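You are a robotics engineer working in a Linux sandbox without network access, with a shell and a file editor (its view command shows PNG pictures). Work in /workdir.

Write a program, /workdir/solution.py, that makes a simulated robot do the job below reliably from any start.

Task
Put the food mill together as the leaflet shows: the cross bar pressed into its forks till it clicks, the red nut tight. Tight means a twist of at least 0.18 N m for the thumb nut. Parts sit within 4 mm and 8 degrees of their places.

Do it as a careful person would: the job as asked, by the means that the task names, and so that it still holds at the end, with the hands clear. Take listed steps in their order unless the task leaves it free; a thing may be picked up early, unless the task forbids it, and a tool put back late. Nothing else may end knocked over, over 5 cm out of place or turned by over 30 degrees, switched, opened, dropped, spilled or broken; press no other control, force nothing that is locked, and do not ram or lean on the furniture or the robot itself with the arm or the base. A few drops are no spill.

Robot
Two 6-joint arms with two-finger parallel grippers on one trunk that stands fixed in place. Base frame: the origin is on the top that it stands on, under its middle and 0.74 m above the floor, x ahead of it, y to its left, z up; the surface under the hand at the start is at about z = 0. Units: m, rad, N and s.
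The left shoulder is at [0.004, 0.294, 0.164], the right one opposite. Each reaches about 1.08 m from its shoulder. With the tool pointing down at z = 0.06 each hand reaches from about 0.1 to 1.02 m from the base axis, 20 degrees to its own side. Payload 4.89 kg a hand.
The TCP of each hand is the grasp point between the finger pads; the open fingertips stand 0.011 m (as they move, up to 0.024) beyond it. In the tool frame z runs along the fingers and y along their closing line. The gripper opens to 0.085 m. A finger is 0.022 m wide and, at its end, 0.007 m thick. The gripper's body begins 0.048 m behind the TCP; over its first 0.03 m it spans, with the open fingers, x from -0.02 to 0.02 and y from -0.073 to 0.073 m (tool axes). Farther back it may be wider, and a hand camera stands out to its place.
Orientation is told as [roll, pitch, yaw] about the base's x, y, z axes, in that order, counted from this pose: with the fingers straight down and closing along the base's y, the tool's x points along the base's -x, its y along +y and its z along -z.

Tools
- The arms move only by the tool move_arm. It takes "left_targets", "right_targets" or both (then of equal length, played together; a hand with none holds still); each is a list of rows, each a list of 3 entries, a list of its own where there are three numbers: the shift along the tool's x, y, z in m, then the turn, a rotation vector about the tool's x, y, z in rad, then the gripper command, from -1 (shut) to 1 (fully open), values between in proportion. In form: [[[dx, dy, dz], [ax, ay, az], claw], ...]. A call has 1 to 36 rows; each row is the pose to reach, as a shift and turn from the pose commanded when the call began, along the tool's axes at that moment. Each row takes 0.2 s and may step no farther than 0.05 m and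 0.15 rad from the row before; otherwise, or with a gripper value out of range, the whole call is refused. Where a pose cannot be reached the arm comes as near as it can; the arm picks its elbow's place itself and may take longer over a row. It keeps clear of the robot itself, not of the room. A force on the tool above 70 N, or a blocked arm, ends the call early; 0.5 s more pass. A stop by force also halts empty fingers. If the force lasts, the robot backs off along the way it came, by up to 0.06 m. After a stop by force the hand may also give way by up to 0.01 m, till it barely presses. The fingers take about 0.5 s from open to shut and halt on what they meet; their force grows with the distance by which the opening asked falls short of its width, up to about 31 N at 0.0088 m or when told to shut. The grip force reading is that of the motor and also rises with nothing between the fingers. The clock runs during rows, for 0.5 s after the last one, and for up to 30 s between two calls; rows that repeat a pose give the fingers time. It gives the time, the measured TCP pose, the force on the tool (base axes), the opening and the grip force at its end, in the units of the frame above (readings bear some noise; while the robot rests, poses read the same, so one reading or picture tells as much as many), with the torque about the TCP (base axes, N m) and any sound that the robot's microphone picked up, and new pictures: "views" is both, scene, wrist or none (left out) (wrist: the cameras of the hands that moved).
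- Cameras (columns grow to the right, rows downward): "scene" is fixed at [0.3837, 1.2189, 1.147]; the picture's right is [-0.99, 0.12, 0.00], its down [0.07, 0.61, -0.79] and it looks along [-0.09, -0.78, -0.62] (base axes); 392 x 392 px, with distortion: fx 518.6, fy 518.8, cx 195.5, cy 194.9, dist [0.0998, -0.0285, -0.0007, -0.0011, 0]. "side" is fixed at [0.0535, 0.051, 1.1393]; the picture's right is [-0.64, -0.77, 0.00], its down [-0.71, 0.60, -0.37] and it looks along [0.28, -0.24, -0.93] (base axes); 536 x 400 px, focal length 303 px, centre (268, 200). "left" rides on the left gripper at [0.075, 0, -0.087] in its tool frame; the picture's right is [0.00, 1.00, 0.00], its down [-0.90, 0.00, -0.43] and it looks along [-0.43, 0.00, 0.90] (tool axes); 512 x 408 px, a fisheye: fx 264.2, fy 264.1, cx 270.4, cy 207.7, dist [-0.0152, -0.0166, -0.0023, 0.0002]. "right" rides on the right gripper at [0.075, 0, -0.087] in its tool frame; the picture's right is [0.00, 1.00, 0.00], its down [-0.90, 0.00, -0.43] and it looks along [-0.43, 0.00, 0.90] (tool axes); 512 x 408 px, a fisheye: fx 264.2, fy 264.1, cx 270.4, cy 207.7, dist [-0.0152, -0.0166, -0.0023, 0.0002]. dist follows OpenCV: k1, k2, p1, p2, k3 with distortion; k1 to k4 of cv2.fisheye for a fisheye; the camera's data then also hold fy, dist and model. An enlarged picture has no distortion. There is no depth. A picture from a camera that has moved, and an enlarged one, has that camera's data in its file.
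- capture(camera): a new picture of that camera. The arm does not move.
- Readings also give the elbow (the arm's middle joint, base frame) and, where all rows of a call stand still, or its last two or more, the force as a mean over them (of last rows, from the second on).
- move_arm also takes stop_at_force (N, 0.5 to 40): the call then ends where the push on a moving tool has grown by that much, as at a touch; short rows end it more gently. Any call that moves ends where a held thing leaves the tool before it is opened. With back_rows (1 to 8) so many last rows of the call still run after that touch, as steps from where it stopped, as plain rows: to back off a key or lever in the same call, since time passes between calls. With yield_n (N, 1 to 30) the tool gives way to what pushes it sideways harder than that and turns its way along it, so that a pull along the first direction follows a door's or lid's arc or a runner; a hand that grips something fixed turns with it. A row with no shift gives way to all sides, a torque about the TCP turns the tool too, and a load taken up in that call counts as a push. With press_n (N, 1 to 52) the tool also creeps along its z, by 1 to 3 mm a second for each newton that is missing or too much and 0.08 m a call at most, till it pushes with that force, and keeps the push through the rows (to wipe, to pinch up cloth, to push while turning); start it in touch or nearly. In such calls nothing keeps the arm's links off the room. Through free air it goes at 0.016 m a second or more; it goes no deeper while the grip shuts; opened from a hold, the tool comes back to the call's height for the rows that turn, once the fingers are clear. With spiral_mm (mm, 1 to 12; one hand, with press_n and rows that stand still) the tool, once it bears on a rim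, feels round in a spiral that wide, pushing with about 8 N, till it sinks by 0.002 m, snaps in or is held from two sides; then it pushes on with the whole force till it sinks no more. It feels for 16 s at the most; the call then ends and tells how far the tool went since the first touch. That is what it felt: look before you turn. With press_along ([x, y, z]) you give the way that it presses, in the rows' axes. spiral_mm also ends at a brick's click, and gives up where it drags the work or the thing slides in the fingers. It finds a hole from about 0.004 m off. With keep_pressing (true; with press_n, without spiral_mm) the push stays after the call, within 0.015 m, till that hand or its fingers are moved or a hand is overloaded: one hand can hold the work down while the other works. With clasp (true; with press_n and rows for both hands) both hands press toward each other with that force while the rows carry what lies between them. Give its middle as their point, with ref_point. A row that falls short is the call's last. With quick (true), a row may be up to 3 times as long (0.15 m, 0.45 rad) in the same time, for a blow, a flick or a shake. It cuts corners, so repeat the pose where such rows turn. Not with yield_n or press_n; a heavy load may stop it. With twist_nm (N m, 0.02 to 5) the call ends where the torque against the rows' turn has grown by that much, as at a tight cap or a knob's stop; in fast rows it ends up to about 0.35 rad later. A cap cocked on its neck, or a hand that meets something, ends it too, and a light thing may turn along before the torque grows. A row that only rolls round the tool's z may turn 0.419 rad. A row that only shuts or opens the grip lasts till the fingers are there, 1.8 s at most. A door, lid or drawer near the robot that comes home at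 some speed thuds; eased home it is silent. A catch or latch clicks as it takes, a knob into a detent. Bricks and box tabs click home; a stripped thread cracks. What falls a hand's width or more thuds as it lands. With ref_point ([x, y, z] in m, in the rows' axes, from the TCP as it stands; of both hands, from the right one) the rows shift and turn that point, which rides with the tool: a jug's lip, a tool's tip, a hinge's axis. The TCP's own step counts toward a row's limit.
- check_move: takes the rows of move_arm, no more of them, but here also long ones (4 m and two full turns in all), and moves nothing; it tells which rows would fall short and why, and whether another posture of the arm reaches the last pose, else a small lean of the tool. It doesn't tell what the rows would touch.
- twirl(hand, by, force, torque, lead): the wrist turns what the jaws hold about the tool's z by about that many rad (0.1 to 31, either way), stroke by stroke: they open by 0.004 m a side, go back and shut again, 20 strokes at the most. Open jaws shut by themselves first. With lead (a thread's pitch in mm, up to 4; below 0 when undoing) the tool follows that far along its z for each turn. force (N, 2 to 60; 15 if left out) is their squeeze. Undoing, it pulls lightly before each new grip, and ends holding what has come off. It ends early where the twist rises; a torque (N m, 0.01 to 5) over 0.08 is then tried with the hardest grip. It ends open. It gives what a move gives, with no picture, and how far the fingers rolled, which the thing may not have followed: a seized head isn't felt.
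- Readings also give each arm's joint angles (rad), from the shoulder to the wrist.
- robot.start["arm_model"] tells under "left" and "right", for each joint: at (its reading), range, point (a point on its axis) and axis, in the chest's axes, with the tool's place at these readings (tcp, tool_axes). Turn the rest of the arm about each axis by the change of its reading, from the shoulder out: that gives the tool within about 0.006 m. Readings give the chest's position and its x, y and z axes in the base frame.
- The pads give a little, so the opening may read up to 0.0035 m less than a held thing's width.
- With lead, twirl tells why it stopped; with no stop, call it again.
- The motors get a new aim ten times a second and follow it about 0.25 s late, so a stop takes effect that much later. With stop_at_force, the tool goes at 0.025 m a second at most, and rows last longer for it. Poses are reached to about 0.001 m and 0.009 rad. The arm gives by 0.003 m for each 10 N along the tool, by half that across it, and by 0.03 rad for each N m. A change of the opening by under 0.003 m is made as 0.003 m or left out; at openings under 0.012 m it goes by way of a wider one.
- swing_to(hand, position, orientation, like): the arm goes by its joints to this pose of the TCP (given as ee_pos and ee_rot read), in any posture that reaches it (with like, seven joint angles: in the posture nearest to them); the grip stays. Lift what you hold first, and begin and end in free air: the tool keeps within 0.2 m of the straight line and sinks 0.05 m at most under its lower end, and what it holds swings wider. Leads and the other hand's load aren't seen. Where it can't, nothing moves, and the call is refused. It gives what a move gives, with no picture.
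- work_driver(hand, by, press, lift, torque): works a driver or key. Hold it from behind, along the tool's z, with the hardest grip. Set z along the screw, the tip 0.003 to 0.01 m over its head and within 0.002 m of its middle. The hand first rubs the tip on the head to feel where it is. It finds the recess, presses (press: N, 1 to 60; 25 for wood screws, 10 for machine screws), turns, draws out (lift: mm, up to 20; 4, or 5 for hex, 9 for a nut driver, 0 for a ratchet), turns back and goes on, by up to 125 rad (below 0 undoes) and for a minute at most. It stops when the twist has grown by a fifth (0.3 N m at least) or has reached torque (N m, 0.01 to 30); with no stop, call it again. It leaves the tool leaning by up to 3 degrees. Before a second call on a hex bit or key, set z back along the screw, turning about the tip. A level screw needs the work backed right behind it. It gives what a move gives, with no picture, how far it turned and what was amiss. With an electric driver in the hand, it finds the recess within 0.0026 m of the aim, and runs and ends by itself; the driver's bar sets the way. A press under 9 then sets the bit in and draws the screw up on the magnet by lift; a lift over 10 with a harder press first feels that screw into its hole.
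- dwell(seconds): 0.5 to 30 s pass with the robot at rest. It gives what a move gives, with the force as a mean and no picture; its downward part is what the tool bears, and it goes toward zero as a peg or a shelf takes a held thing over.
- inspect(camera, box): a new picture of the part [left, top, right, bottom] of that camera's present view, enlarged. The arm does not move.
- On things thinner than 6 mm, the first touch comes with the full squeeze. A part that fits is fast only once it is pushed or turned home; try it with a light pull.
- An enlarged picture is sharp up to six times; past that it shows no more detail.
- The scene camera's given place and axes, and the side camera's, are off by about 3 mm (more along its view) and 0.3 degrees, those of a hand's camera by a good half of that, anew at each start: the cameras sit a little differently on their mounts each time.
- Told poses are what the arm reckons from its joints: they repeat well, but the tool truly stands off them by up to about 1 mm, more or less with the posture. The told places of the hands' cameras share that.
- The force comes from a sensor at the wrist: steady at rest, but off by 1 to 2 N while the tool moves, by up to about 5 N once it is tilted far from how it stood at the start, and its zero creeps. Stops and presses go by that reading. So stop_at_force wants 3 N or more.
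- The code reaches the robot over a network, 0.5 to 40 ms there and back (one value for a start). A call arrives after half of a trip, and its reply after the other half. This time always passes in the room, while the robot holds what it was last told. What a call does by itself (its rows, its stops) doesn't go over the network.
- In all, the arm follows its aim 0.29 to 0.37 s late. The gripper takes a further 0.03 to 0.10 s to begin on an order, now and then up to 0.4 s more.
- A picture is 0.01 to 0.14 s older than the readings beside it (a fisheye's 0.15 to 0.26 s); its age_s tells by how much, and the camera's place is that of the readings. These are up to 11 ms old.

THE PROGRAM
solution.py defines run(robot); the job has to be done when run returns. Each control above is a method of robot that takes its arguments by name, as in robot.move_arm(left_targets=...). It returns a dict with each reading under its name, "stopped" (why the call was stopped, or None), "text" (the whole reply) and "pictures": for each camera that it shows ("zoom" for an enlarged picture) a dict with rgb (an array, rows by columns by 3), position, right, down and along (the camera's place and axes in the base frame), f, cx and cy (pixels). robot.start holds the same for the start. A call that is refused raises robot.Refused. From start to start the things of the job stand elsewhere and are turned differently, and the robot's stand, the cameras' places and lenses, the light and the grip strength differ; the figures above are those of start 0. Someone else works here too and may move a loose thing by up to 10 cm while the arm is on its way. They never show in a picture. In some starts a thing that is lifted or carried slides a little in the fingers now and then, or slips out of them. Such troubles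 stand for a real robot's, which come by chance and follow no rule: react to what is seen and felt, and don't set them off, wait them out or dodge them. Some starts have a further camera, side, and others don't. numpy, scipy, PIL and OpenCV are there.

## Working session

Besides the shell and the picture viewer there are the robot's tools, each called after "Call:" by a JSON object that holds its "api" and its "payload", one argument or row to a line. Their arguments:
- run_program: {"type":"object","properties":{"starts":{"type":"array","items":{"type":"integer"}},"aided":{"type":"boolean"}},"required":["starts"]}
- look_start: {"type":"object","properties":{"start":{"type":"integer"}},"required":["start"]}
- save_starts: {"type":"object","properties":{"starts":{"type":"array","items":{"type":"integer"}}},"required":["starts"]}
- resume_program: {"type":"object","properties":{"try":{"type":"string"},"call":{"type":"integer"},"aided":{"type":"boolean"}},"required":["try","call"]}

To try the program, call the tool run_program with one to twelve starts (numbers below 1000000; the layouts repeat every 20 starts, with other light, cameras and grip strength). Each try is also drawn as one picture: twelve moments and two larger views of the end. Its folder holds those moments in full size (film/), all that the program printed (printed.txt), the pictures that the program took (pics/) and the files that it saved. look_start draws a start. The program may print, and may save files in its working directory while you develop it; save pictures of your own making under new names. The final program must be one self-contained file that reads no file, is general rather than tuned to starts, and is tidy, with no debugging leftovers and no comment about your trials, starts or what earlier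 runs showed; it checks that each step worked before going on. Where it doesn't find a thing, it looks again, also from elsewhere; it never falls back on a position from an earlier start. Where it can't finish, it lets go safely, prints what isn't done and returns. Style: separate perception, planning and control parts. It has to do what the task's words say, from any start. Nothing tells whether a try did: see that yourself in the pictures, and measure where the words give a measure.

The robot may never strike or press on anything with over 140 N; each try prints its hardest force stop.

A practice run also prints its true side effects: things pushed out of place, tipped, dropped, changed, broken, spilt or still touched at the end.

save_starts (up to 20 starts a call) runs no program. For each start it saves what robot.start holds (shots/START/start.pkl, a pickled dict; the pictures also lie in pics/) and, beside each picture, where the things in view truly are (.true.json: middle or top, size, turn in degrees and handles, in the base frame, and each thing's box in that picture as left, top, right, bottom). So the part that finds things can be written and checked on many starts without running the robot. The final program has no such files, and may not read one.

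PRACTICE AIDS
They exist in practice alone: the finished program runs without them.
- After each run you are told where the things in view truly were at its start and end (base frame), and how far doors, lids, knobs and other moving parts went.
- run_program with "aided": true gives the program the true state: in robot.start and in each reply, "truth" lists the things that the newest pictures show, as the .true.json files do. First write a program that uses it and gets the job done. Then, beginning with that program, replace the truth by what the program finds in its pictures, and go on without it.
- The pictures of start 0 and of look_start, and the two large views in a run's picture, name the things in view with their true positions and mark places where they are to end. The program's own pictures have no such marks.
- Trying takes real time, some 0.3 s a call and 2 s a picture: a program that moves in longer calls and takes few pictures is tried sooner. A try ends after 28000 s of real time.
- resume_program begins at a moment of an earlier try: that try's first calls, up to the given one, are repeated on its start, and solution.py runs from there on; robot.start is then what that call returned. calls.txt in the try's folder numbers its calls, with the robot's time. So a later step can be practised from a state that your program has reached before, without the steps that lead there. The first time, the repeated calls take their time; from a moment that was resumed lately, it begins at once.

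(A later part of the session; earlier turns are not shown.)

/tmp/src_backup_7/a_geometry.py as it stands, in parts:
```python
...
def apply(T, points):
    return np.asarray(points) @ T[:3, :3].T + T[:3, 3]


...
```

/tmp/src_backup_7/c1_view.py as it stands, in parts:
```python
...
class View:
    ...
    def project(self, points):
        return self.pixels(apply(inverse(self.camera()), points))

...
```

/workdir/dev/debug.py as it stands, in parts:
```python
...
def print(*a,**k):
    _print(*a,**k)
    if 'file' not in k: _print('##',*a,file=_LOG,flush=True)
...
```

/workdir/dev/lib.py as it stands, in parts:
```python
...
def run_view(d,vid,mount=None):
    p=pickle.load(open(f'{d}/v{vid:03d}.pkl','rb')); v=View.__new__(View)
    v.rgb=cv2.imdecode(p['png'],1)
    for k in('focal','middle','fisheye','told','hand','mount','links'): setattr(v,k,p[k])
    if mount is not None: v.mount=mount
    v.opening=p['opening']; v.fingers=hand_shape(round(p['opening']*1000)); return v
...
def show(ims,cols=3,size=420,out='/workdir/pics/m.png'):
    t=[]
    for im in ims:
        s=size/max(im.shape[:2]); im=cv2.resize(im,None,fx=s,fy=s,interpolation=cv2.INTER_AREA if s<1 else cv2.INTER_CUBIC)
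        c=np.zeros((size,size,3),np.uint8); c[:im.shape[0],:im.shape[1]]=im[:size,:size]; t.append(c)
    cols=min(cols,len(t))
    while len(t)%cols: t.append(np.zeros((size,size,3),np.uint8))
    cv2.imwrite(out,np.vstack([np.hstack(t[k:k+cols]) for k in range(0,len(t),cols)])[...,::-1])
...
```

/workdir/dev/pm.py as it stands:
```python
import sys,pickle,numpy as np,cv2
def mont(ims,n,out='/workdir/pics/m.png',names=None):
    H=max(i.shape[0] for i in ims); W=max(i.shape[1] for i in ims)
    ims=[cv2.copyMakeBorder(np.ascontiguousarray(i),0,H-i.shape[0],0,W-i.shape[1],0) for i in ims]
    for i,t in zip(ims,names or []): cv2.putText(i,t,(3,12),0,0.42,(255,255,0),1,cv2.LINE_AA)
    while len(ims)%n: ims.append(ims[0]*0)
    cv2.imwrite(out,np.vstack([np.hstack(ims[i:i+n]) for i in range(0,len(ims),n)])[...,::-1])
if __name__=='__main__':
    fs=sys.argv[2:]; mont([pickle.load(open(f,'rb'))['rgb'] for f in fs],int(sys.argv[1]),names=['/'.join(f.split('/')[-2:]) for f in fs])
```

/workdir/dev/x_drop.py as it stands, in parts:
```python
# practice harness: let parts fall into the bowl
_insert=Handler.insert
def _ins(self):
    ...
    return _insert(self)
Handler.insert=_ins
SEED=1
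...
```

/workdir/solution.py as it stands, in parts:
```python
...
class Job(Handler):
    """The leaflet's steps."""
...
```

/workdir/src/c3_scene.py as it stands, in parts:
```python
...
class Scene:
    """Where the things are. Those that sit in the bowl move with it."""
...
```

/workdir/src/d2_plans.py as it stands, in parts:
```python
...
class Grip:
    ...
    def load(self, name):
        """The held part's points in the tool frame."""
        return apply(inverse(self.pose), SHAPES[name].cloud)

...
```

Call:
{"api": "run_program", "payload": {
  "starts": [20,21,22,23,24,25,26,27,28,29],
  "aided": true
}}

```text
start 20: the program ran to its end; ended at 595 s after 202 calls; force stops 0; side effects: none; picture: runs/044_start20/film.png
truly, at the start (base frame, m): food mill bowl middle [0.364, -0.022, 0.064], turned -3.0 degrees; sieve disc middle [0.112, -0.265, 0.014], turned -116.0 degrees; paddle middle [0.359, -0.376, 0.056], turned 4.0 degrees; mill crank middle [0.349, 0.205, 0.02], turned -127.0 degrees; cross bar middle [0.172, 0.007, 0.005], turned 89.0 degrees; thumb nut middle [0.172, -0.458, 0.008], turned -19.0 degrees; leaflet middle [0.628, -0.069, 0.133], turned -100.0 degrees; paddle stand middle [0.369, -0.253, 0.016], turned -114.0 degrees
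truly, at the end (base frame, m): food mill bowl middle [0.364, -0.022, 0.064], turned -3.0 degrees; sieve disc middle [0.361, -0.067, 0.058], turned -95.0 degrees; paddle middle [0.362, -0.066, 0.103], turned 158.0 degrees; mill crank middle [0.372, -0.031, 0.149], turned -16.0 degrees; cross bar middle [0.362, -0.066, 0.121], turned -3.0 degrees; thumb nut middle [0.362, -0.064, 0.154], turned 149.0 degrees; paddle stand middle [0.369, -0.253, 0.016], turned -114.0 degrees; leaflet middle [0.628, -0.069, 0.133], turned -100.0 degrees
Done: find the parts.
Done: fit the disc.
Done: fit the paddle.
Done: fit the bar.
Done: click the bar home.
Done: fit the crank.
Done: fit the nut.
Done: tighten the nut.

start 21: the program ran to its end; ended at 587 s after 188 calls; force stops 0; side effects: none; picture: runs/044_start21/film.png
truly, at the start (base frame, m): food mill bowl middle [0.397, 0.16, 0.064], turned 3.0 degrees; sieve disc middle [0.258, -0.101, 0.014], turned -100.0 degrees; paddle middle [0.331, -0.266, 0.056], turned 23.0 degrees; mill crank middle [0.406, 0.417, 0.02], turned -3.0 degrees; cross bar middle [0.202, 0.234, 0.005], turned -73.0 degrees; thumb nut middle [0.203, 0.087, 0.008], turned 47.0 degrees; leaflet middle [0.656, 0.236, 0.133], turned -98.0 degrees; paddle stand middle [0.485, -0.1, 0.016], turned -90.0 degrees
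truly, at the end (base frame, m): food mill bowl middle [0.395, 0.156, 0.064], turned 1.0 degrees; sieve disc middle [0.395, 0.112, 0.058], turned -36.0 degrees; paddle middle [0.395, 0.111, 0.103], turned -86.0 degrees; mill crank middle [0.401, 0.076, 0.15], turned -171.0 degrees; cross bar middle [0.396, 0.112, 0.121], turned -179.0 degrees; thumb nut middle [0.395, 0.111, 0.154], turned -166.0 degrees; leaflet middle [0.656, 0.236, 0.133], turned -98.0 degrees; paddle stand middle [0.485, -0.1, 0.016], turned -90.0 degrees
Done: find the parts.
Done: fit the disc.
Done: fit the paddle.
Done: fit the bar.
Done: click the bar home.
Done: fit the crank.
Done: fit the nut.
Done: tighten the nut.

start 22: the program ran to its end; ended at 635 s after 218 calls; force stops 0; side effects: none; picture: runs/044_start22/film.png
truly, at the start (base frame, m): food mill bowl middle [0.302, -0.134, 0.064], turned -92.0 degrees; sieve disc middle [0.199, -0.406, 0.014], turned -103.0 degrees; paddle middle [0.466, -0.465, 0.056], turned -1.0 degrees; mill crank middle [0.405, 0.082, 0.02], turned -112.0 degrees; cross bar middle [0.263, 0.17, 0.005], turned -82.0 degrees; thumb nut middle [0.509, -0.21, 0.008], turned -68.0 degrees; leaflet middle [0.662, -0.09, 0.133], turned -92.0 degrees; paddle stand middle [0.435, -0.35, 0.016], turned -90.0 degrees
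truly, at the end (base frame, m): food mill bowl middle [0.302, -0.133, 0.064], turned -92.0 degrees; sieve disc middle [0.257, -0.13, 0.058], turned -122.0 degrees; paddle middle [0.258, -0.131, 0.103], turned 71.0 degrees; mill crank middle [0.293, -0.139, 0.149], turned -103.0 degrees; cross bar middle [0.258, -0.132, 0.121], turned -92.0 degrees; thumb nut middle [0.259, -0.131, 0.154], turned -55.0 degrees; paddle stand middle [0.435, -0.35, 0.016], turned -90.0 degrees; leaflet middle [0.662, -0.09, 0.133], turned -92.0 degrees
Done: find the parts.
Trying again: the disc needs another grip.
Done: fit the disc.
Done: fit the paddle.
Done: fit the bar.
Done: click the bar home.
Trying again: something slipped out of the left hand.
Done: fit the crank.
Done: fit the nut.
Done: tighten the nut.

start 23: the program ran to its end; ended at 622 s after 208 calls; force stops 0; side effects: none; picture: runs/044_start23/film.png
truly, at the start (base frame, m): food mill bowl middle [0.336, 0.085, 0.064], turned -12.0 degrees; sieve disc middle [0.081, -0.188, 0.014], turned 29.0 degrees; paddle middle [0.376, -0.294, 0.056], turned 5.0 degrees; mill crank middle [0.148, 0.099, 0.02], turned 9.0 degrees; cross bar middle [0.396, 0.316, 0.005], turned 176.0 degrees; thumb nut middle [0.242, -0.449, 0.008], turned -68.0 degrees; leaflet middle [0.603, 0.044, 0.133], turned -86.0 degrees; paddle stand middle [0.319, -0.213, 0.016], turned -98.0 degrees
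truly, at the end (base frame, m): food mill bowl middle [0.336, 0.085, 0.064], turned -12.0 degrees; sieve disc middle [0.327, 0.044, 0.058], turned 32.0 degrees; paddle middle [0.327, 0.043, 0.103], turned -129.0 degrees; mill crank middle [0.358, 0.023, 0.149], turned -123.0 degrees; cross bar middle [0.327, 0.042, 0.121], turned 168.0 degrees; thumb nut middle [0.329, 0.042, 0.154], turned 82.0 degrees; leaflet middle [0.603, 0.044, 0.133], turned -86.0 degrees; paddle stand middle [0.319, -0.213, 0.016], turned -98.0 degrees
Done: find the parts.
Done: fit the disc.
Done: fit the paddle.
Done: fit the bar.
Done: click the bar home.
Done: fit the crank.
Done: fit the nut.
Done: tighten the nut.

start 24: the program ran to its end; ended at 597 s after 206 calls; force stops 0; side effects: none; picture: runs/044_start24/film.png
truly, at the start (base frame, m): food mill bowl middle [0.424, 0.041, 0.064], turned -11.0 degrees; sieve disc middle [0.469, -0.352, 0.014], turned -116.0 degrees; paddle middle [0.315, -0.33, 0.056], turned 1.0 degrees; mill crank middle [0.257, 0.123, 0.02], turned 174.0 degrees; cross bar middle [0.266, 0.355, 0.005], turned 143.0 degrees; thumb nut middle [0.259, -0.04, 0.008], turned -91.0 degrees; paddle stand middle [0.485, -0.2, 0.016], turned -90.0 degrees; leaflet middle [0.701, 0.075, 0.133], turned -84.0 degrees
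truly, at the end (base frame, m): food mill bowl middle [0.424, 0.041, 0.064], turned -11.0 degrees; sieve disc middle [0.416, -0.003, 0.058], turned -71.0 degrees; paddle middle [0.416, -0.002, 0.103], turned -97.0 degrees; mill crank middle [0.416, 0.034, 0.15], turned -1.0 degrees; cross bar middle [0.416, -0.003, 0.121], turned 169.0 degrees; thumb nut middle [0.415, -0.001, 0.154], turned 176.0 degrees; paddle stand middle [0.485, -0.2, 0.016], turned -90.0 degrees; leaflet middle [0.701, 0.075, 0.133], turned -84.0 degrees
Done: find the parts.
Done: fit the disc.
Done: fit the paddle.
Done: fit the bar.
Done: click the bar home.
Done: fit the crank.
Done: fit the nut.
Done: tighten the nut.

start 25: the program ran to its end; ended at 696 s after 228 calls; force stops 0; side effects: none; picture: runs/044_start25/film.png
truly, at the start (base frame, m): food mill bowl middle [0.369, 0.075, 0.064], turned -124.0 degrees; sieve disc middle [0.205, -0.225, 0.014], turned 20.0 degrees; paddle middle [0.427, -0.338, 0.056], turned 3.0 degrees; mill crank middle [0.428, 0.373, 0.02], turned 156.0 degrees; cross bar middle [0.102, 0.053, 0.005], turned -95.0 degrees; thumb nut middle [0.325, -0.2, 0.008], turned -96.0 degrees; leaflet middle [0.674, 0.02, 0.133], turned -90.0 degrees; paddle stand middle [0.435, -0.2, 0.016], turned -90.0 degrees
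truly, at the end (base frame, m): food mill bowl middle [0.369, 0.075, 0.064], turned -124.0 degrees; sieve disc middle [0.333, 0.101, 0.058], turned -28.0 degrees; paddle middle [0.334, 0.1, 0.103], turned 138.0 degrees; mill crank middle [0.362, 0.079, 0.15], turned -126.0 degrees; cross bar middle [0.333, 0.1, 0.121], turned -124.0 degrees; thumb nut middle [0.334, 0.099, 0.154], turned 37.0 degrees; paddle stand middle [0.435, -0.2, 0.016], turned -90.0 degrees; leaflet middle [0.674, 0.02, 0.133], turned -90.0 degrees
Done: find the parts.
Done: fit the disc.
Done: fit the paddle.
Done: fit the bar.
Done: click the bar home.
Trying again: the crank is gone from its place.
Done: fit the crank.
Done: fit the nut.
Done: tighten the nut.

start 26: the program ran to its end; ended at 545 s after 183 calls; force stops 0; side effects: none; picture: runs/044_start26/film.png
truly, at the start (base frame, m): food mill bowl middle [0.328, 0.164, 0.064], turned 3.0 degrees; sieve disc middle [0.13, -0.239, 0.014], turned 120.0 degrees; paddle middle [0.358, -0.323, 0.056], turned -29.0 degrees; mill crank middle [0.268, -0.085, 0.02], turned -145.0 degrees; cross bar middle [0.103, 0.136, 0.005], turned 104.0 degrees; thumb nut middle [0.081, -0.105, 0.008], turned -95.0 degrees; leaflet middle [0.574, 0.02, 0.133], turned -90.0 degrees; paddle stand middle [0.325, -0.227, 0.016], turned -84.0 degrees
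truly, at the end (base frame, m): food mill bowl middle [0.328, 0.164, 0.064], turned 3.0 degrees; sieve disc middle [0.33, 0.12, 0.058], turned -162.0 degrees; paddle middle [0.331, 0.121, 0.103], turned 85.0 degrees; mill crank middle [0.33, 0.156, 0.15], turned 1.0 degrees; cross bar middle [0.331, 0.12, 0.121], turned -177.0 degrees; thumb nut middle [0.331, 0.122, 0.154], turned -30.0 degrees; paddle stand middle [0.325, -0.227, 0.016], turned -84.0 degrees; leaflet middle [0.574, 0.02, 0.133], turned -90.0 degrees
Done: find the parts.
Done: fit the disc.
Done: fit the paddle.
Done: fit the bar.
Done: click the bar home.
Done: fit the crank.
Done: fit the nut.
Done: tighten the nut.

start 27: the program ran to its end; ended at 572 s after 207 calls; force stops 0; side effects: none; picture: runs/044_start27/film.png
truly, at the start (base frame, m): food mill bowl middle [0.25, 0.126, 0.064], turned -92.0 degrees; sieve disc middle [0.313, -0.118, 0.014], turned 101.0 degrees; paddle middle [0.471, -0.288, 0.056], turned 55.0 degrees; mill crank middle [0.522, 0.31, 0.02], turned 177.0 degrees; cross bar middle [0.3, 0.364, 0.005], turned 178.0 degrees; thumb nut middle [0.214, -0.252, 0.008], turned 23.0 degrees; leaflet middle [0.67, 0.098, 0.133], turned -87.0 degrees; paddle stand middle [0.485, -0.15, 0.016], turned -90.0 degrees
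truly, at the end (base frame, m): food mill bowl middle [0.249, 0.126, 0.064], turned -92.0 degrees; sieve disc middle [0.205, 0.129, 0.058], turned 125.0 degrees; paddle middle [0.206, 0.129, 0.103], turned -179.0 degrees; mill crank middle [0.241, 0.133, 0.149], turned -83.0 degrees; cross bar middle [0.205, 0.128, 0.121], turned 88.0 degrees; thumb nut middle [0.207, 0.129, 0.154], turned 15.0 degrees; paddle stand middle [0.485, -0.15, 0.016], turned -90.0 degrees; leaflet middle [0.67, 0.098, 0.133], turned -87.0 degrees
Done: find the parts.
Done: fit the disc.
Done: fit the paddle.
Done: fit the bar.
Done: click the bar home.
Done: fit the crank.
Trying again: the nut has moved.
Done: fit the nut.
Done: tighten the nut.

start 28: the program ran to its end; ended at 568 s after 197 calls; force stops 0; side effects: none; picture: runs/044_start28/film.png
truly, at the start (base frame, m): food mill bowl middle [0.37, 0.036, 0.064], turned 16.0 degrees; sieve disc middle [0.085, -0.152, 0.014], turned 52.0 degrees; paddle middle [0.491, -0.333, 0.056], turned -35.0 degrees; mill crank middle [0.368, 0.266, 0.02], turned 90.0 degrees; cross bar middle [0.152, 0.114, 0.005], turned 65.0 degrees; thumb nut middle [0.227, -0.359, 0.008], turned -157.0 degrees; leaflet middle [0.653, 0.01, 0.133], turned -92.0 degrees; paddle stand middle [0.455, -0.258, 0.016], turned -87.0 degrees
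truly, at the end (base frame, m): food mill bowl middle [0.37, 0.036, 0.064], turned 16.0 degrees; sieve disc middle [0.381, -0.007, 0.058], turned -37.0 degrees; paddle middle [0.381, -0.006, 0.103], turned -104.0 degrees; mill crank middle [0.387, 0.029, 0.149], turned -8.0 degrees; cross bar middle [0.382, -0.007, 0.121], turned 16.0 degrees; thumb nut middle [0.382, -0.005, 0.154], turned 48.0 degrees; paddle stand middle [0.455, -0.258, 0.016], turned -87.0 degrees; leaflet middle [0.653, 0.01, 0.133], turned -92.0 degrees
Done: find the parts.
Trying again: the disc has moved.
Done: fit the disc.
Done: fit the paddle.
Done: fit the bar.
Done: click the bar home.
Done: fit the crank.
Done: fit the nut.
Done: tighten the nut.

start 29: the program ran to its end; ended at 498 s after 171 calls; force stops 0; side effects: none; picture: runs/044_start29/film.png
truly, at the start (base frame, m): food mill bowl middle [0.433, -0.154, 0.064], turned -4.0 degrees; sieve disc middle [0.19, -0.533, 0.014], turned -18.0 degrees; paddle middle [0.455, -0.543, 0.056], turned -82.0 degrees; mill crank middle [0.228, -0.17, 0.02], turned -27.0 degrees; cross bar middle [0.16, 0.114, 0.005], turned -59.0 degrees; thumb nut middle [0.441, -0.593, 0.008], turned 149.0 degrees; leaflet middle [0.679, -0.258, 0.133], turned -90.0 degrees
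truly, at the end (base frame, m): food mill bowl middle [0.434, -0.155, 0.064], turned -4.0 degrees; sieve disc middle [0.431, -0.198, 0.058], turned 41.0 degrees; paddle middle [0.432, -0.199, 0.103], turned -154.0 degrees; mill crank middle [0.451, -0.23, 0.149], turned -148.0 degrees; cross bar middle [0.431, -0.199, 0.121], turned 177.0 degrees; thumb nut middle [0.432, -0.201, 0.154], turned 0.0 degrees; leaflet middle [0.679, -0.258, 0.133], turned -90.0 degrees; paddle stand middle [0.485, -0.4, 0.016], turned -90.0 degrees
Done: find the parts.
Done: fit the disc.
Done: fit the paddle.
Done: fit the bar.
Done: click the bar home.
Done: fit the crank.
Done: fit the nut.
Done: tighten the nut.
```

```bash
cd /workdir && grep -c TODROP runs/044_start2*/log.txt | tr '\n' ' '; sed -i 's/_insert=Handler.insert/_insert=Job.insert/; s/^Handler.insert=_ins/Job.insert=_ins/' dev/x_drop.py && cat src/[a-f]*.py dev/debug.py dev/x_drop.py > solution.py && python -m py_compile solution.py && cd /tmp && python -c "
exec(open('/workdir/solution.py').read()); print(Job.insert is _ins)"
```

```text
runs/044_start20/log.txt:0 runs/044_start21/log.txt:0 runs/044_start22/log.txt:0 runs/044_start23/log.txt:0 runs/044_start24/log.txt:0 runs/044_start25/log.txt:0 runs/044_start26/log.txt:0 runs/044_start27/log.txt:0 runs/044_start28/log.txt:0 runs/044_start29/log.txt:0 True
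```

Call:
{"api": "run_program", "payload": {
  "starts": [20,21,23,24,26,29],
  "aided": true
}}

```text
start 20: the program ran to its end; ended at 538 s after 167 calls; force stops 0; side effects: none; picture: runs/045_start20/film.png
truly, at the start (base frame, m): food mill bowl middle [0.364, -0.022, 0.064], turned -3.0 degrees; sieve disc middle [0.112, -0.265, 0.014], turned -116.0 degrees; paddle middle [0.359, -0.376, 0.056], turned 4.0 degrees; mill crank middle [0.349, 0.205, 0.02], turned -127.0 degrees; cross bar middle [0.172, 0.007, 0.005], turned 89.0 degrees; thumb nut middle [0.172, -0.458, 0.008], turned -19.0 degrees; leaflet middle [0.628, -0.069, 0.133], turned -100.0 degrees; paddle stand middle [0.369, -0.253, 0.016], turned -114.0 degrees
truly, at the end (base frame, m): food mill bowl middle [0.364, -0.022, 0.064], turned -3.0 degrees; sieve disc middle [0.361, -0.067, 0.058], turned -94.0 degrees; paddle middle [0.35, -0.049, 0.076], turned -109.0 degrees; mill crank middle [0.349, 0.205, 0.02], turned -127.0 degrees; cross bar middle [0.172, 0.007, 0.005], turned 89.0 degrees; thumb nut middle [0.172, -0.458, 0.008], turned -19.0 degrees; paddle stand middle [0.369, -0.253, 0.016], turned -114.0 degrees; leaflet middle [0.628, -0.069, 0.133], turned -100.0 degrees
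Done: find the parts.
Done: fit the disc.
Trying again: the paddle has moved.
Trying again: HARNESS dropped the paddle.
Stopping: the paddle is nowhere to be seen. Not done: fit the paddle; fit the bar; click the bar home; fit the crank; fit the nut; tighten the nut.

start 21: the program ran to its end; ended at 1076 s after 362 calls; force stops 0; side effects: none; picture: runs/045_start21/film.png
truly, at the start (base frame, m): food mill bowl middle [0.397, 0.16, 0.064], turned 3.0 degrees; sieve disc middle [0.258, -0.101, 0.014], turned -100.0 degrees; paddle middle [0.331, -0.266, 0.056], turned 23.0 degrees; mill crank middle [0.406, 0.417, 0.02], turned -3.0 degrees; cross bar middle [0.202, 0.234, 0.005], turned -73.0 degrees; thumb nut middle [0.203, 0.087, 0.008], turned 47.0 degrees; leaflet middle [0.656, 0.236, 0.133], turned -98.0 degrees; paddle stand middle [0.485, -0.1, 0.016], turned -90.0 degrees
truly, at the end (base frame, m): food mill bowl middle [0.397, 0.159, 0.064], turned 3.0 degrees; sieve disc middle [0.4, 0.116, 0.058], turned 108.0 degrees; paddle middle [0.4, 0.115, 0.103], turned -69.0 degrees; mill crank middle [0.398, 0.13, 0.069], turned -147.0 degrees; cross bar middle [0.4, 0.115, 0.121], turned 3.0 degrees; thumb nut middle [0.203, 0.087, 0.008], turned 47.0 degrees; leaflet middle [0.656, 0.236, 0.133], turned -98.0 degrees; paddle stand middle [0.485, -0.1, 0.016], turned -90.0 degrees
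Done: find the parts.
Trying again: HARNESS dropped the disc.
Done: fit the disc.
Trying again: HARNESS dropped the paddle.
Done: fit the paddle.
Trying again: HARNESS dropped the bar.
Trying again: the bar has moved.
Trying again: no hand can get at the bar.
Done: fit the bar.
Done: click the bar home.
Trying again: HARNESS dropped the crank.
Trying again: no hand can get at the crank.
Trying again: no hand can get at the crank.
Trying again: no hand can get at the crank.
Stopping: too many tries to fit the crank. Not done: fit the crank; fit the nut; tighten the nut.

start 23: the program ran to its end; ended at 986 s after 342 calls; force stops 0; side effects: none; picture: runs/045_start23/film.png
truly, at the start (base frame, m): food mill bowl middle [0.336, 0.085, 0.064], turned -12.0 degrees; sieve disc middle [0.081, -0.188, 0.014], turned 29.0 degrees; paddle middle [0.376, -0.294, 0.056], turned 5.0 degrees; mill crank middle [0.148, 0.099, 0.02], turned 9.0 degrees; cross bar middle [0.396, 0.316, 0.005], turned 176.0 degrees; thumb nut middle [0.242, -0.449, 0.008], turned -68.0 degrees; leaflet middle [0.603, 0.044, 0.133], turned -86.0 degrees; paddle stand middle [0.319, -0.213, 0.016], turned -98.0 degrees
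truly, at the end (base frame, m): food mill bowl middle [0.336, 0.085, 0.064], turned -12.0 degrees; sieve disc middle [0.327, 0.042, 0.058], turned 3.0 degrees; paddle middle [0.327, 0.043, 0.103], turned 76.0 degrees; mill crank middle [0.362, 0.034, 0.148], turned -104.0 degrees; cross bar middle [0.327, 0.042, 0.121], turned 168.0 degrees; thumb nut middle [0.289, 0.004, 0.061], turned -141.0 degrees; leaflet middle [0.603, 0.044, 0.133], turned -86.0 degrees; paddle stand middle [0.319, -0.213, 0.016], turned -98.0 degrees
Done: find the parts.
Trying again: the disc has moved.
Trying again: no hand can get at the disc.
Done: fit the disc.
Done: fit the paddle.
Trying again: HARNESS dropped the bar.
Trying again: the bar doesn't go in.
Trying again: the bar has moved.
Done: fit the bar.
Done: click the bar home.
Done: fit the crank.
Trying again: HARNESS dropped the nut.
Trying again: no hand can get at the nut.
Trying again: no hand can get at the nut.
Trying again: no hand can get at the nut.
Stopping: too many tries to fit the nut. Not done: fit the nut; tighten the nut.

start 24: the program ran to its end; ended at 820 s after 313 calls; force stops 0; side effects: none; picture: runs/045_start24/film.png
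truly, at the start (base frame, m): food mill bowl middle [0.424, 0.041, 0.064], turned -11.0 degrees; sieve disc middle [0.469, -0.352, 0.014], turned -116.0 degrees; paddle middle [0.315, -0.33, 0.056], turned 1.0 degrees; mill crank middle [0.257, 0.123, 0.02], turned 174.0 degrees; cross bar middle [0.266, 0.355, 0.005], turned 143.0 degrees; thumb nut middle [0.259, -0.04, 0.008], turned -91.0 degrees; paddle stand middle [0.485, -0.2, 0.016], turned -90.0 degrees; leaflet middle [0.701, 0.075, 0.133], turned -84.0 degrees
truly, at the end (base frame, m): food mill bowl middle [0.424, 0.041, 0.064], turned -11.0 degrees; sieve disc middle [0.418, -0.002, 0.058], turned -69.0 degrees; paddle middle [0.417, -0.003, 0.103], turned -160.0 degrees; mill crank middle [0.384, -0.015, 0.148], turned 110.0 degrees; cross bar middle [0.416, -0.003, 0.121], turned 169.0 degrees; thumb nut middle [0.45, 0.017, 0.061], turned -67.0 degrees; paddle stand middle [0.485, -0.2, 0.016], turned -90.0 degrees; leaflet middle [0.701, 0.075, 0.133], turned -84.0 degrees
Done: find the parts.
Done: fit the disc.
Trying again: HARNESS dropped the paddle.
Done: fit the paddle.
Done: fit the bar.
Done: click the bar home.
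Done: fit the crank.
Trying again: HARNESS dropped the nut.
Stopping: the nut is nowhere to be seen. Not done: fit the nut; tighten the nut.

start 26: the program ran to its end; ended at 399 s after 110 calls; force stops 0; side effects: none; picture: runs/045_start26/film.png
truly, at the start (base frame, m): food mill bowl middle [0.328, 0.164, 0.064], turned 3.0 degrees; sieve disc middle [0.13, -0.239, 0.014], turned 120.0 degrees; paddle middle [0.358, -0.323, 0.056], turned -29.0 degrees; mill crank middle [0.268, -0.085, 0.02], turned -145.0 degrees; cross bar middle [0.103, 0.136, 0.005], turned 104.0 degrees; thumb nut middle [0.081, -0.105, 0.008], turned -95.0 degrees; leaflet middle [0.574, 0.02, 0.133], turned -90.0 degrees; paddle stand middle [0.325, -0.227, 0.016], turned -84.0 degrees
truly, at the end (base frame, m): food mill bowl middle [0.328, 0.164, 0.064], turned 3.0 degrees; sieve disc middle [0.331, 0.12, 0.058], turned -161.0 degrees; paddle middle [0.354, 0.11, 0.124], turned 177.0 degrees; mill crank middle [0.268, -0.085, 0.02], turned -145.0 degrees; cross bar middle [0.103, 0.136, 0.005], turned 104.0 degrees; thumb nut middle [0.081, -0.105, 0.008], turned -95.0 degrees; leaflet middle [0.574, 0.02, 0.133], turned -90.0 degrees; paddle stand middle [0.325, -0.227, 0.016], turned -84.0 degrees
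Done: find the parts.
Done: fit the disc.
Trying again: HARNESS dropped the paddle.
Trying again: no hand can get at the paddle.
Trying again: no hand can get at the paddle.
Trying again: no hand can get at the paddle.
Stopping: too many tries to fit the paddle. Not done: fit the paddle; fit the bar; click the bar home; fit the crank; fit the nut; tighten the nut.

start 29: the program ran to its end; ended at 949 s after 357 calls; force stops 0; side effects: none; picture: runs/045_start29/film.png
truly, at the start (base frame, m): food mill bowl middle [0.433, -0.154, 0.064], turned -4.0 degrees; sieve disc middle [0.19, -0.533, 0.014], turned -18.0 degrees; paddle middle [0.455, -0.543, 0.056], turned -82.0 degrees; mill crank middle [0.228, -0.17, 0.02], turned -27.0 degrees; cross bar middle [0.16, 0.114, 0.005], turned -59.0 degrees; thumb nut middle [0.441, -0.593, 0.008], turned 149.0 degrees; leaflet middle [0.679, -0.258, 0.133], turned -90.0 degrees
truly, at the end (base frame, m): food mill bowl middle [0.433, -0.154, 0.064], turned -4.0 degrees; sieve disc middle [0.429, -0.197, 0.058], turned 40.0 degrees; paddle middle [0.429, -0.198, 0.103], turned -125.0 degrees; mill crank middle [0.408, -0.229, 0.147], turned 145.0 degrees; cross bar middle [0.43, -0.198, 0.121], turned 176.0 degrees; thumb nut middle [0.397, -0.207, 0.061], turned -84.0 degrees; leaflet middle [0.679, -0.258, 0.133], turned -90.0 degrees; paddle stand middle [0.485, -0.4, 0.016], turned -90.0 degrees
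Done: find the parts.
Done: fit the disc.
Trying again: HARNESS dropped the paddle.
Done: fit the paddle.
Trying again: HARNESS dropped the bar.
Done: fit the bar.
Done: click the bar home.
Trying again: HARNESS dropped the crank.
Done: fit the crank.
Trying again: HARNESS dropped the nut.
Stopping: the nut is nowhere to be seen. Not done: fit the nut; tighten the nut.
```

```bash
cd /workdir && grep -H "INBOWL\|DROP \|plan NONE\|^##" runs/045_start*/log.txt | cut -c10-170 | grep -v "Done"; cat > dev/t35.py <<'EOF'
exec(open('/workdir/dev/lib.py').read())
def case(f):
    c=pickle.load(open(f,'rb')); d=os.path.dirname(f); s=Scene(); s.things,s.fitted,s.edges,s.walls=dict(c['things']),list(c['fitted']),c['edges'],c['walls']
    return s,c['name'],[run_view(d,v,m) for v,m in zip(c['views'],c['mounts'])]
def crop(v,s,im=None,k=2,half=130):
    u=v.project(apply(s.things['bowl'],0.08*Z)); im=cv2.resize(v.rgb,None,fx=k,fy=k) if im is None else im
    return cv2.getRectSubPix(im,(2*half*k,2*half*k),tuple(float(x) for x in u*k))
EOF
python - <<'EOF'
exec(open('/workdir/dev/t35.py').read())
ims=[];seen=set()
for f in sorted(glob.glob('/workdir/runs/045_*/inbowl*.pkl')):
    s,n,vs=case(f)
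    if (f.split('/')[-2],n) in seen: continue
    seen.add((f.split('/')[-2],n)); im=crop(vs[1],s); cv2.putText(im,f[-20:]+' '+n,(3,20),0,0.7,(255,255,0),2); ims.append(im)
show(ims,4,370)
EOF
```

```text
start20/log.txt:TODROP ['paddle', 'crank']
start20/log.txt:## Trying again: the paddle has moved.
start20/log.txt:DROP paddle r 61
start20/log.txt:## Trying again: HARNESS dropped the paddle.
start20/log.txt:  INBOWL1 paddle False   242s
start20/log.txt:  INBOWL2 paddle False   174s
start20/log.txt:## Stopping: the paddle is nowhere to be seen. Not done: fit the paddle; fit the bar; click the bar home; fit the crank; fit the nut; tighten the
start21/log.txt:TODROP ['disc', 'paddle', 'bar', 'crank', 'nut']
start21/log.txt:DROP disc r 70
start21/log.txt:## Trying again: HARNESS dropped the disc.
start21/log.txt:  INBOWL1 disc True p=[409.7 127.4  54. ] r=[  9.3 -11.   15.9] lean 14 2s
start21/log.txt:DROP paddle r 62
start21/log.txt:## Trying again: HARNESS dropped the paddle.
start21/log.txt:  INBOWL2 paddle True p=[370.2 140.1  95. ] r=[ 54.8 102.3 -14.6] lean 116 243s
start21/log.txt:DROP bar r 50
start21/log.txt:## Trying again: HARNESS dropped the bar.
start21/log.txt:  INBOWL3 bar True p=[431.5 156.4 114.6] r=[  4.2  -1.8 -55.4] lean 4 63s
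start21/log.txt:## Trying again: the bar has moved.
start21/log.txt:  plan NONE bar p=[435.5 151.3   0. ] r=[  0.    0.  -55.5]
start21/log.txt:## Trying again: no hand can get at the bar.
start21/log.txt:  INBOWL4 bar True p=[431.2 156.1 115.1] r=[ -0.9  -2.7 124.6] lean 2 86s
start21/log.txt:DROP crank r 66
start21/log.txt:## Trying again: HARNESS dropped the crank.
start21/log.txt:  INBOWL5 crank True p=[424.  118.7  21.9] r=[ 18.9 -17.8  40.5] lean 25 80s
start21/log.txt:  plan NONE crank p=[424.  118.7  21.9] r=[ 18.9 -17.8  40.5]
start21/log.txt:## Trying again: no hand can get at the crank.
start21/log.txt:  INBOWL6 crank True p=[429.3 120.1  30.6] r=[ 25.  -37.   32.9] lean 44 96s
start21/log.txt:  plan NONE crank p=[429.3 120.1  30.6] r=[ 25.  -37.   32.9]
start21/log.txt:## Trying again: no hand can get at the crank.
start21/log.txt:  INBOWL7 crank True p=[418.  115.2  19.2] r=[ 22.4 -20.9  31.1] lean 30 90s
start21/log.txt:  plan NONE crank p=[418.  115.2  19.2] r=[ 22.4 -20.9  31.1]
start21/log.txt:## Trying again: no hand can get at the crank.
start21/log.txt:  INBOWL8 crank True p=[419.9 111.9  24.5] r=[ 18.5 -24.7  30.3] lean 31 89s
start21/log.txt:## Stopping: too many tries to fit the crank. Not done: fit the crank; fit the nut; tighten the nut.
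start23/log.txt:## Trying again: the disc has moved.
start23/log.txt:  plan NONE disc p=[  78.9 -113.7   26. ] r=[-154.3  -32.7    6.5]
start23/log.txt:## Trying again: no hand can get at the disc.
start23/log.txt:TODROP ['bar', 'nut']
start23/log.txt:DROP bar r 64
start23/log.txt:## Trying again: HARNESS dropped the bar.
start23/log.txt:  INBOWL1 bar True p=[341.3  15.1  79.5] r=[  42.3    3.9 -168.7] lean 28 195s
start23/log.txt:## Trying again: the bar doesn't go in.
start23/log.txt:## Trying again: the bar has moved.
start23/log.txt:DROP nut r 72
start23/log.txt:## Trying again: HARNESS dropped the nut.
start23/log.txt:  INBOWL2 nut True p=[291.3  -2.9  59.1] r=[-87.6  57.3 105.7] lean 85 45s
start23/log.txt:  plan NONE nut p=[291.3  -2.9  59.1] r=[-87.6  57.3 105.7]
start23/log.txt:## Trying again: no hand can get at the nut.
start23/log.txt:  INBOWL3 nut True p=[282.4  10.2  58.8] r=[ 37.   91.  -48.8] lean 94 43s
start23/log.txt:  plan NONE nut p=[282.4  10.2  58.8] r=[ 37.   91.  -48.8]
start23/log.txt:## Trying again: no hand can get at the nut.
start23/log.txt:  INBOWL4 nut True p=[282.1  10.2  60.2] r=[ 39.2  90.3 -46.7] lean 95 47s
start23/log.txt:  plan NONE nut p=[282.1  10.2  60.2] r=[ 39.2  90.3 -46.7]
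start23/log.txt:## Trying again: no hand can get at the nut.
start23/log.txt:  INBOWL5 nut True p=[281.2   9.9  59.8] r=[ 38.5  90.3 -46.1] lean 95 47s
start23/log.txt:## Stopping: too many tries to fit the nut. Not done: fit the nut; tighten the nut.
start24/log.txt:TODROP ['paddle', 'nut']
start24/log.txt:DROP paddle r 66
start24/log.txt:## Trying again: HARNESS dropped the paddle.
start24/log.txt:  INBOWL1 paddle True p=[384.7 -26.4  92.7] r=[-29.2 113.7  41.1] lean 113 243s
start24/log.txt:DROP nut r 42
start24/log.txt:## Trying again: HARNESS dropped the nut.
start24/log.txt:  INBOWL2 nut False   73s
start24/log.txt:  INBOWL3 nut False   65s
start24/log.txt:## Stopping: the nut is nowhere to be seen. Not done: fit the nut; tighten the nut.
start26/log.txt:TODROP ['paddle', 'bar']
start26/log.txt:DROP paddle r 56
start26/log.txt:## Trying again: HARNESS dropped the paddle.
start26/log.txt:  INBOWL1 paddle True p=[374.3 115.  112. ] r=[ 72.1 128.1  29.6] lean 142 249s
start26/log.txt:  plan NONE paddle p=[374.3 115.  112. ] r=[ 72.1 128.1  29.6]
start26/log.txt:## Trying again: no hand can get at the paddle.
start26/log.txt:  INBOWL2 paddle True p=[375.1 115.1 109. ] r=[ 69.1 124.   33.9] lean 137 178s
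start26/log.txt:  plan NONE paddle p=[375.1 115.1 109. ] r=[ 69.1 124.   33.9]
start26/log.txt:## Trying again: no hand can get at the paddle.
start26/log.txt:  INBOWL3 paddle True p=[374.4 114.9 110.7] r=[ 70.3 126.   33.1] lean 139 142s
start26/log.txt:  plan NONE paddle p=[374.4 114.9 110.7] r=[ 70.3 126.   33.1]
start26/log.txt:## Trying again: no hand can get at the paddle.
start26/log.txt:  INBOWL4 paddle True p=[374.  114.7 112.8] r=[ 71.9 128.9  30.2] lean 143 182s
start26/log.txt:## Stopping: too many tries to fit the paddle. Not done: fit the paddle; fit the bar; click the bar home; fit the crank; fit the nut; tighten the
start29/log.txt:TODROP ['paddle', 'bar', 'crank', 'nut']
start29/log.txt:DROP paddle r 46
start29/log.txt:## Trying again: HARNESS dropped the paddle.
start29/log.txt:  INBOWL1 paddle True p=[ 383.9 -155.8   81.9] r=[ 56.3   2.8 116.4] lean 46 216s
start29/log.txt:DROP bar r 42
start29/log.txt:## Trying again: HARNESS dropped the bar.
start29/log.txt:  INBOWL2 bar True p=[ 463.  -223.3   90. ] r=[-36.6   5.7 166.5] lean 25 170s
start29/log.txt:DROP crank r 59
start29/log.txt:## Trying again: HARNESS dropped the crank.
start29/log.txt:  INBOWL3 crank False   202s
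start29/log.txt:DROP nut r 38
start29/log.txt:## Trying again: HARNESS dropped the nut.
start29/log.txt:  INBOWL4 nut False   40s
start29/log.txt:  INBOWL5 nut False   51s
start29/log.txt:## Stopping: the nut is nowhere to be seen. Not done: fit the nut; tighten the nut.
```

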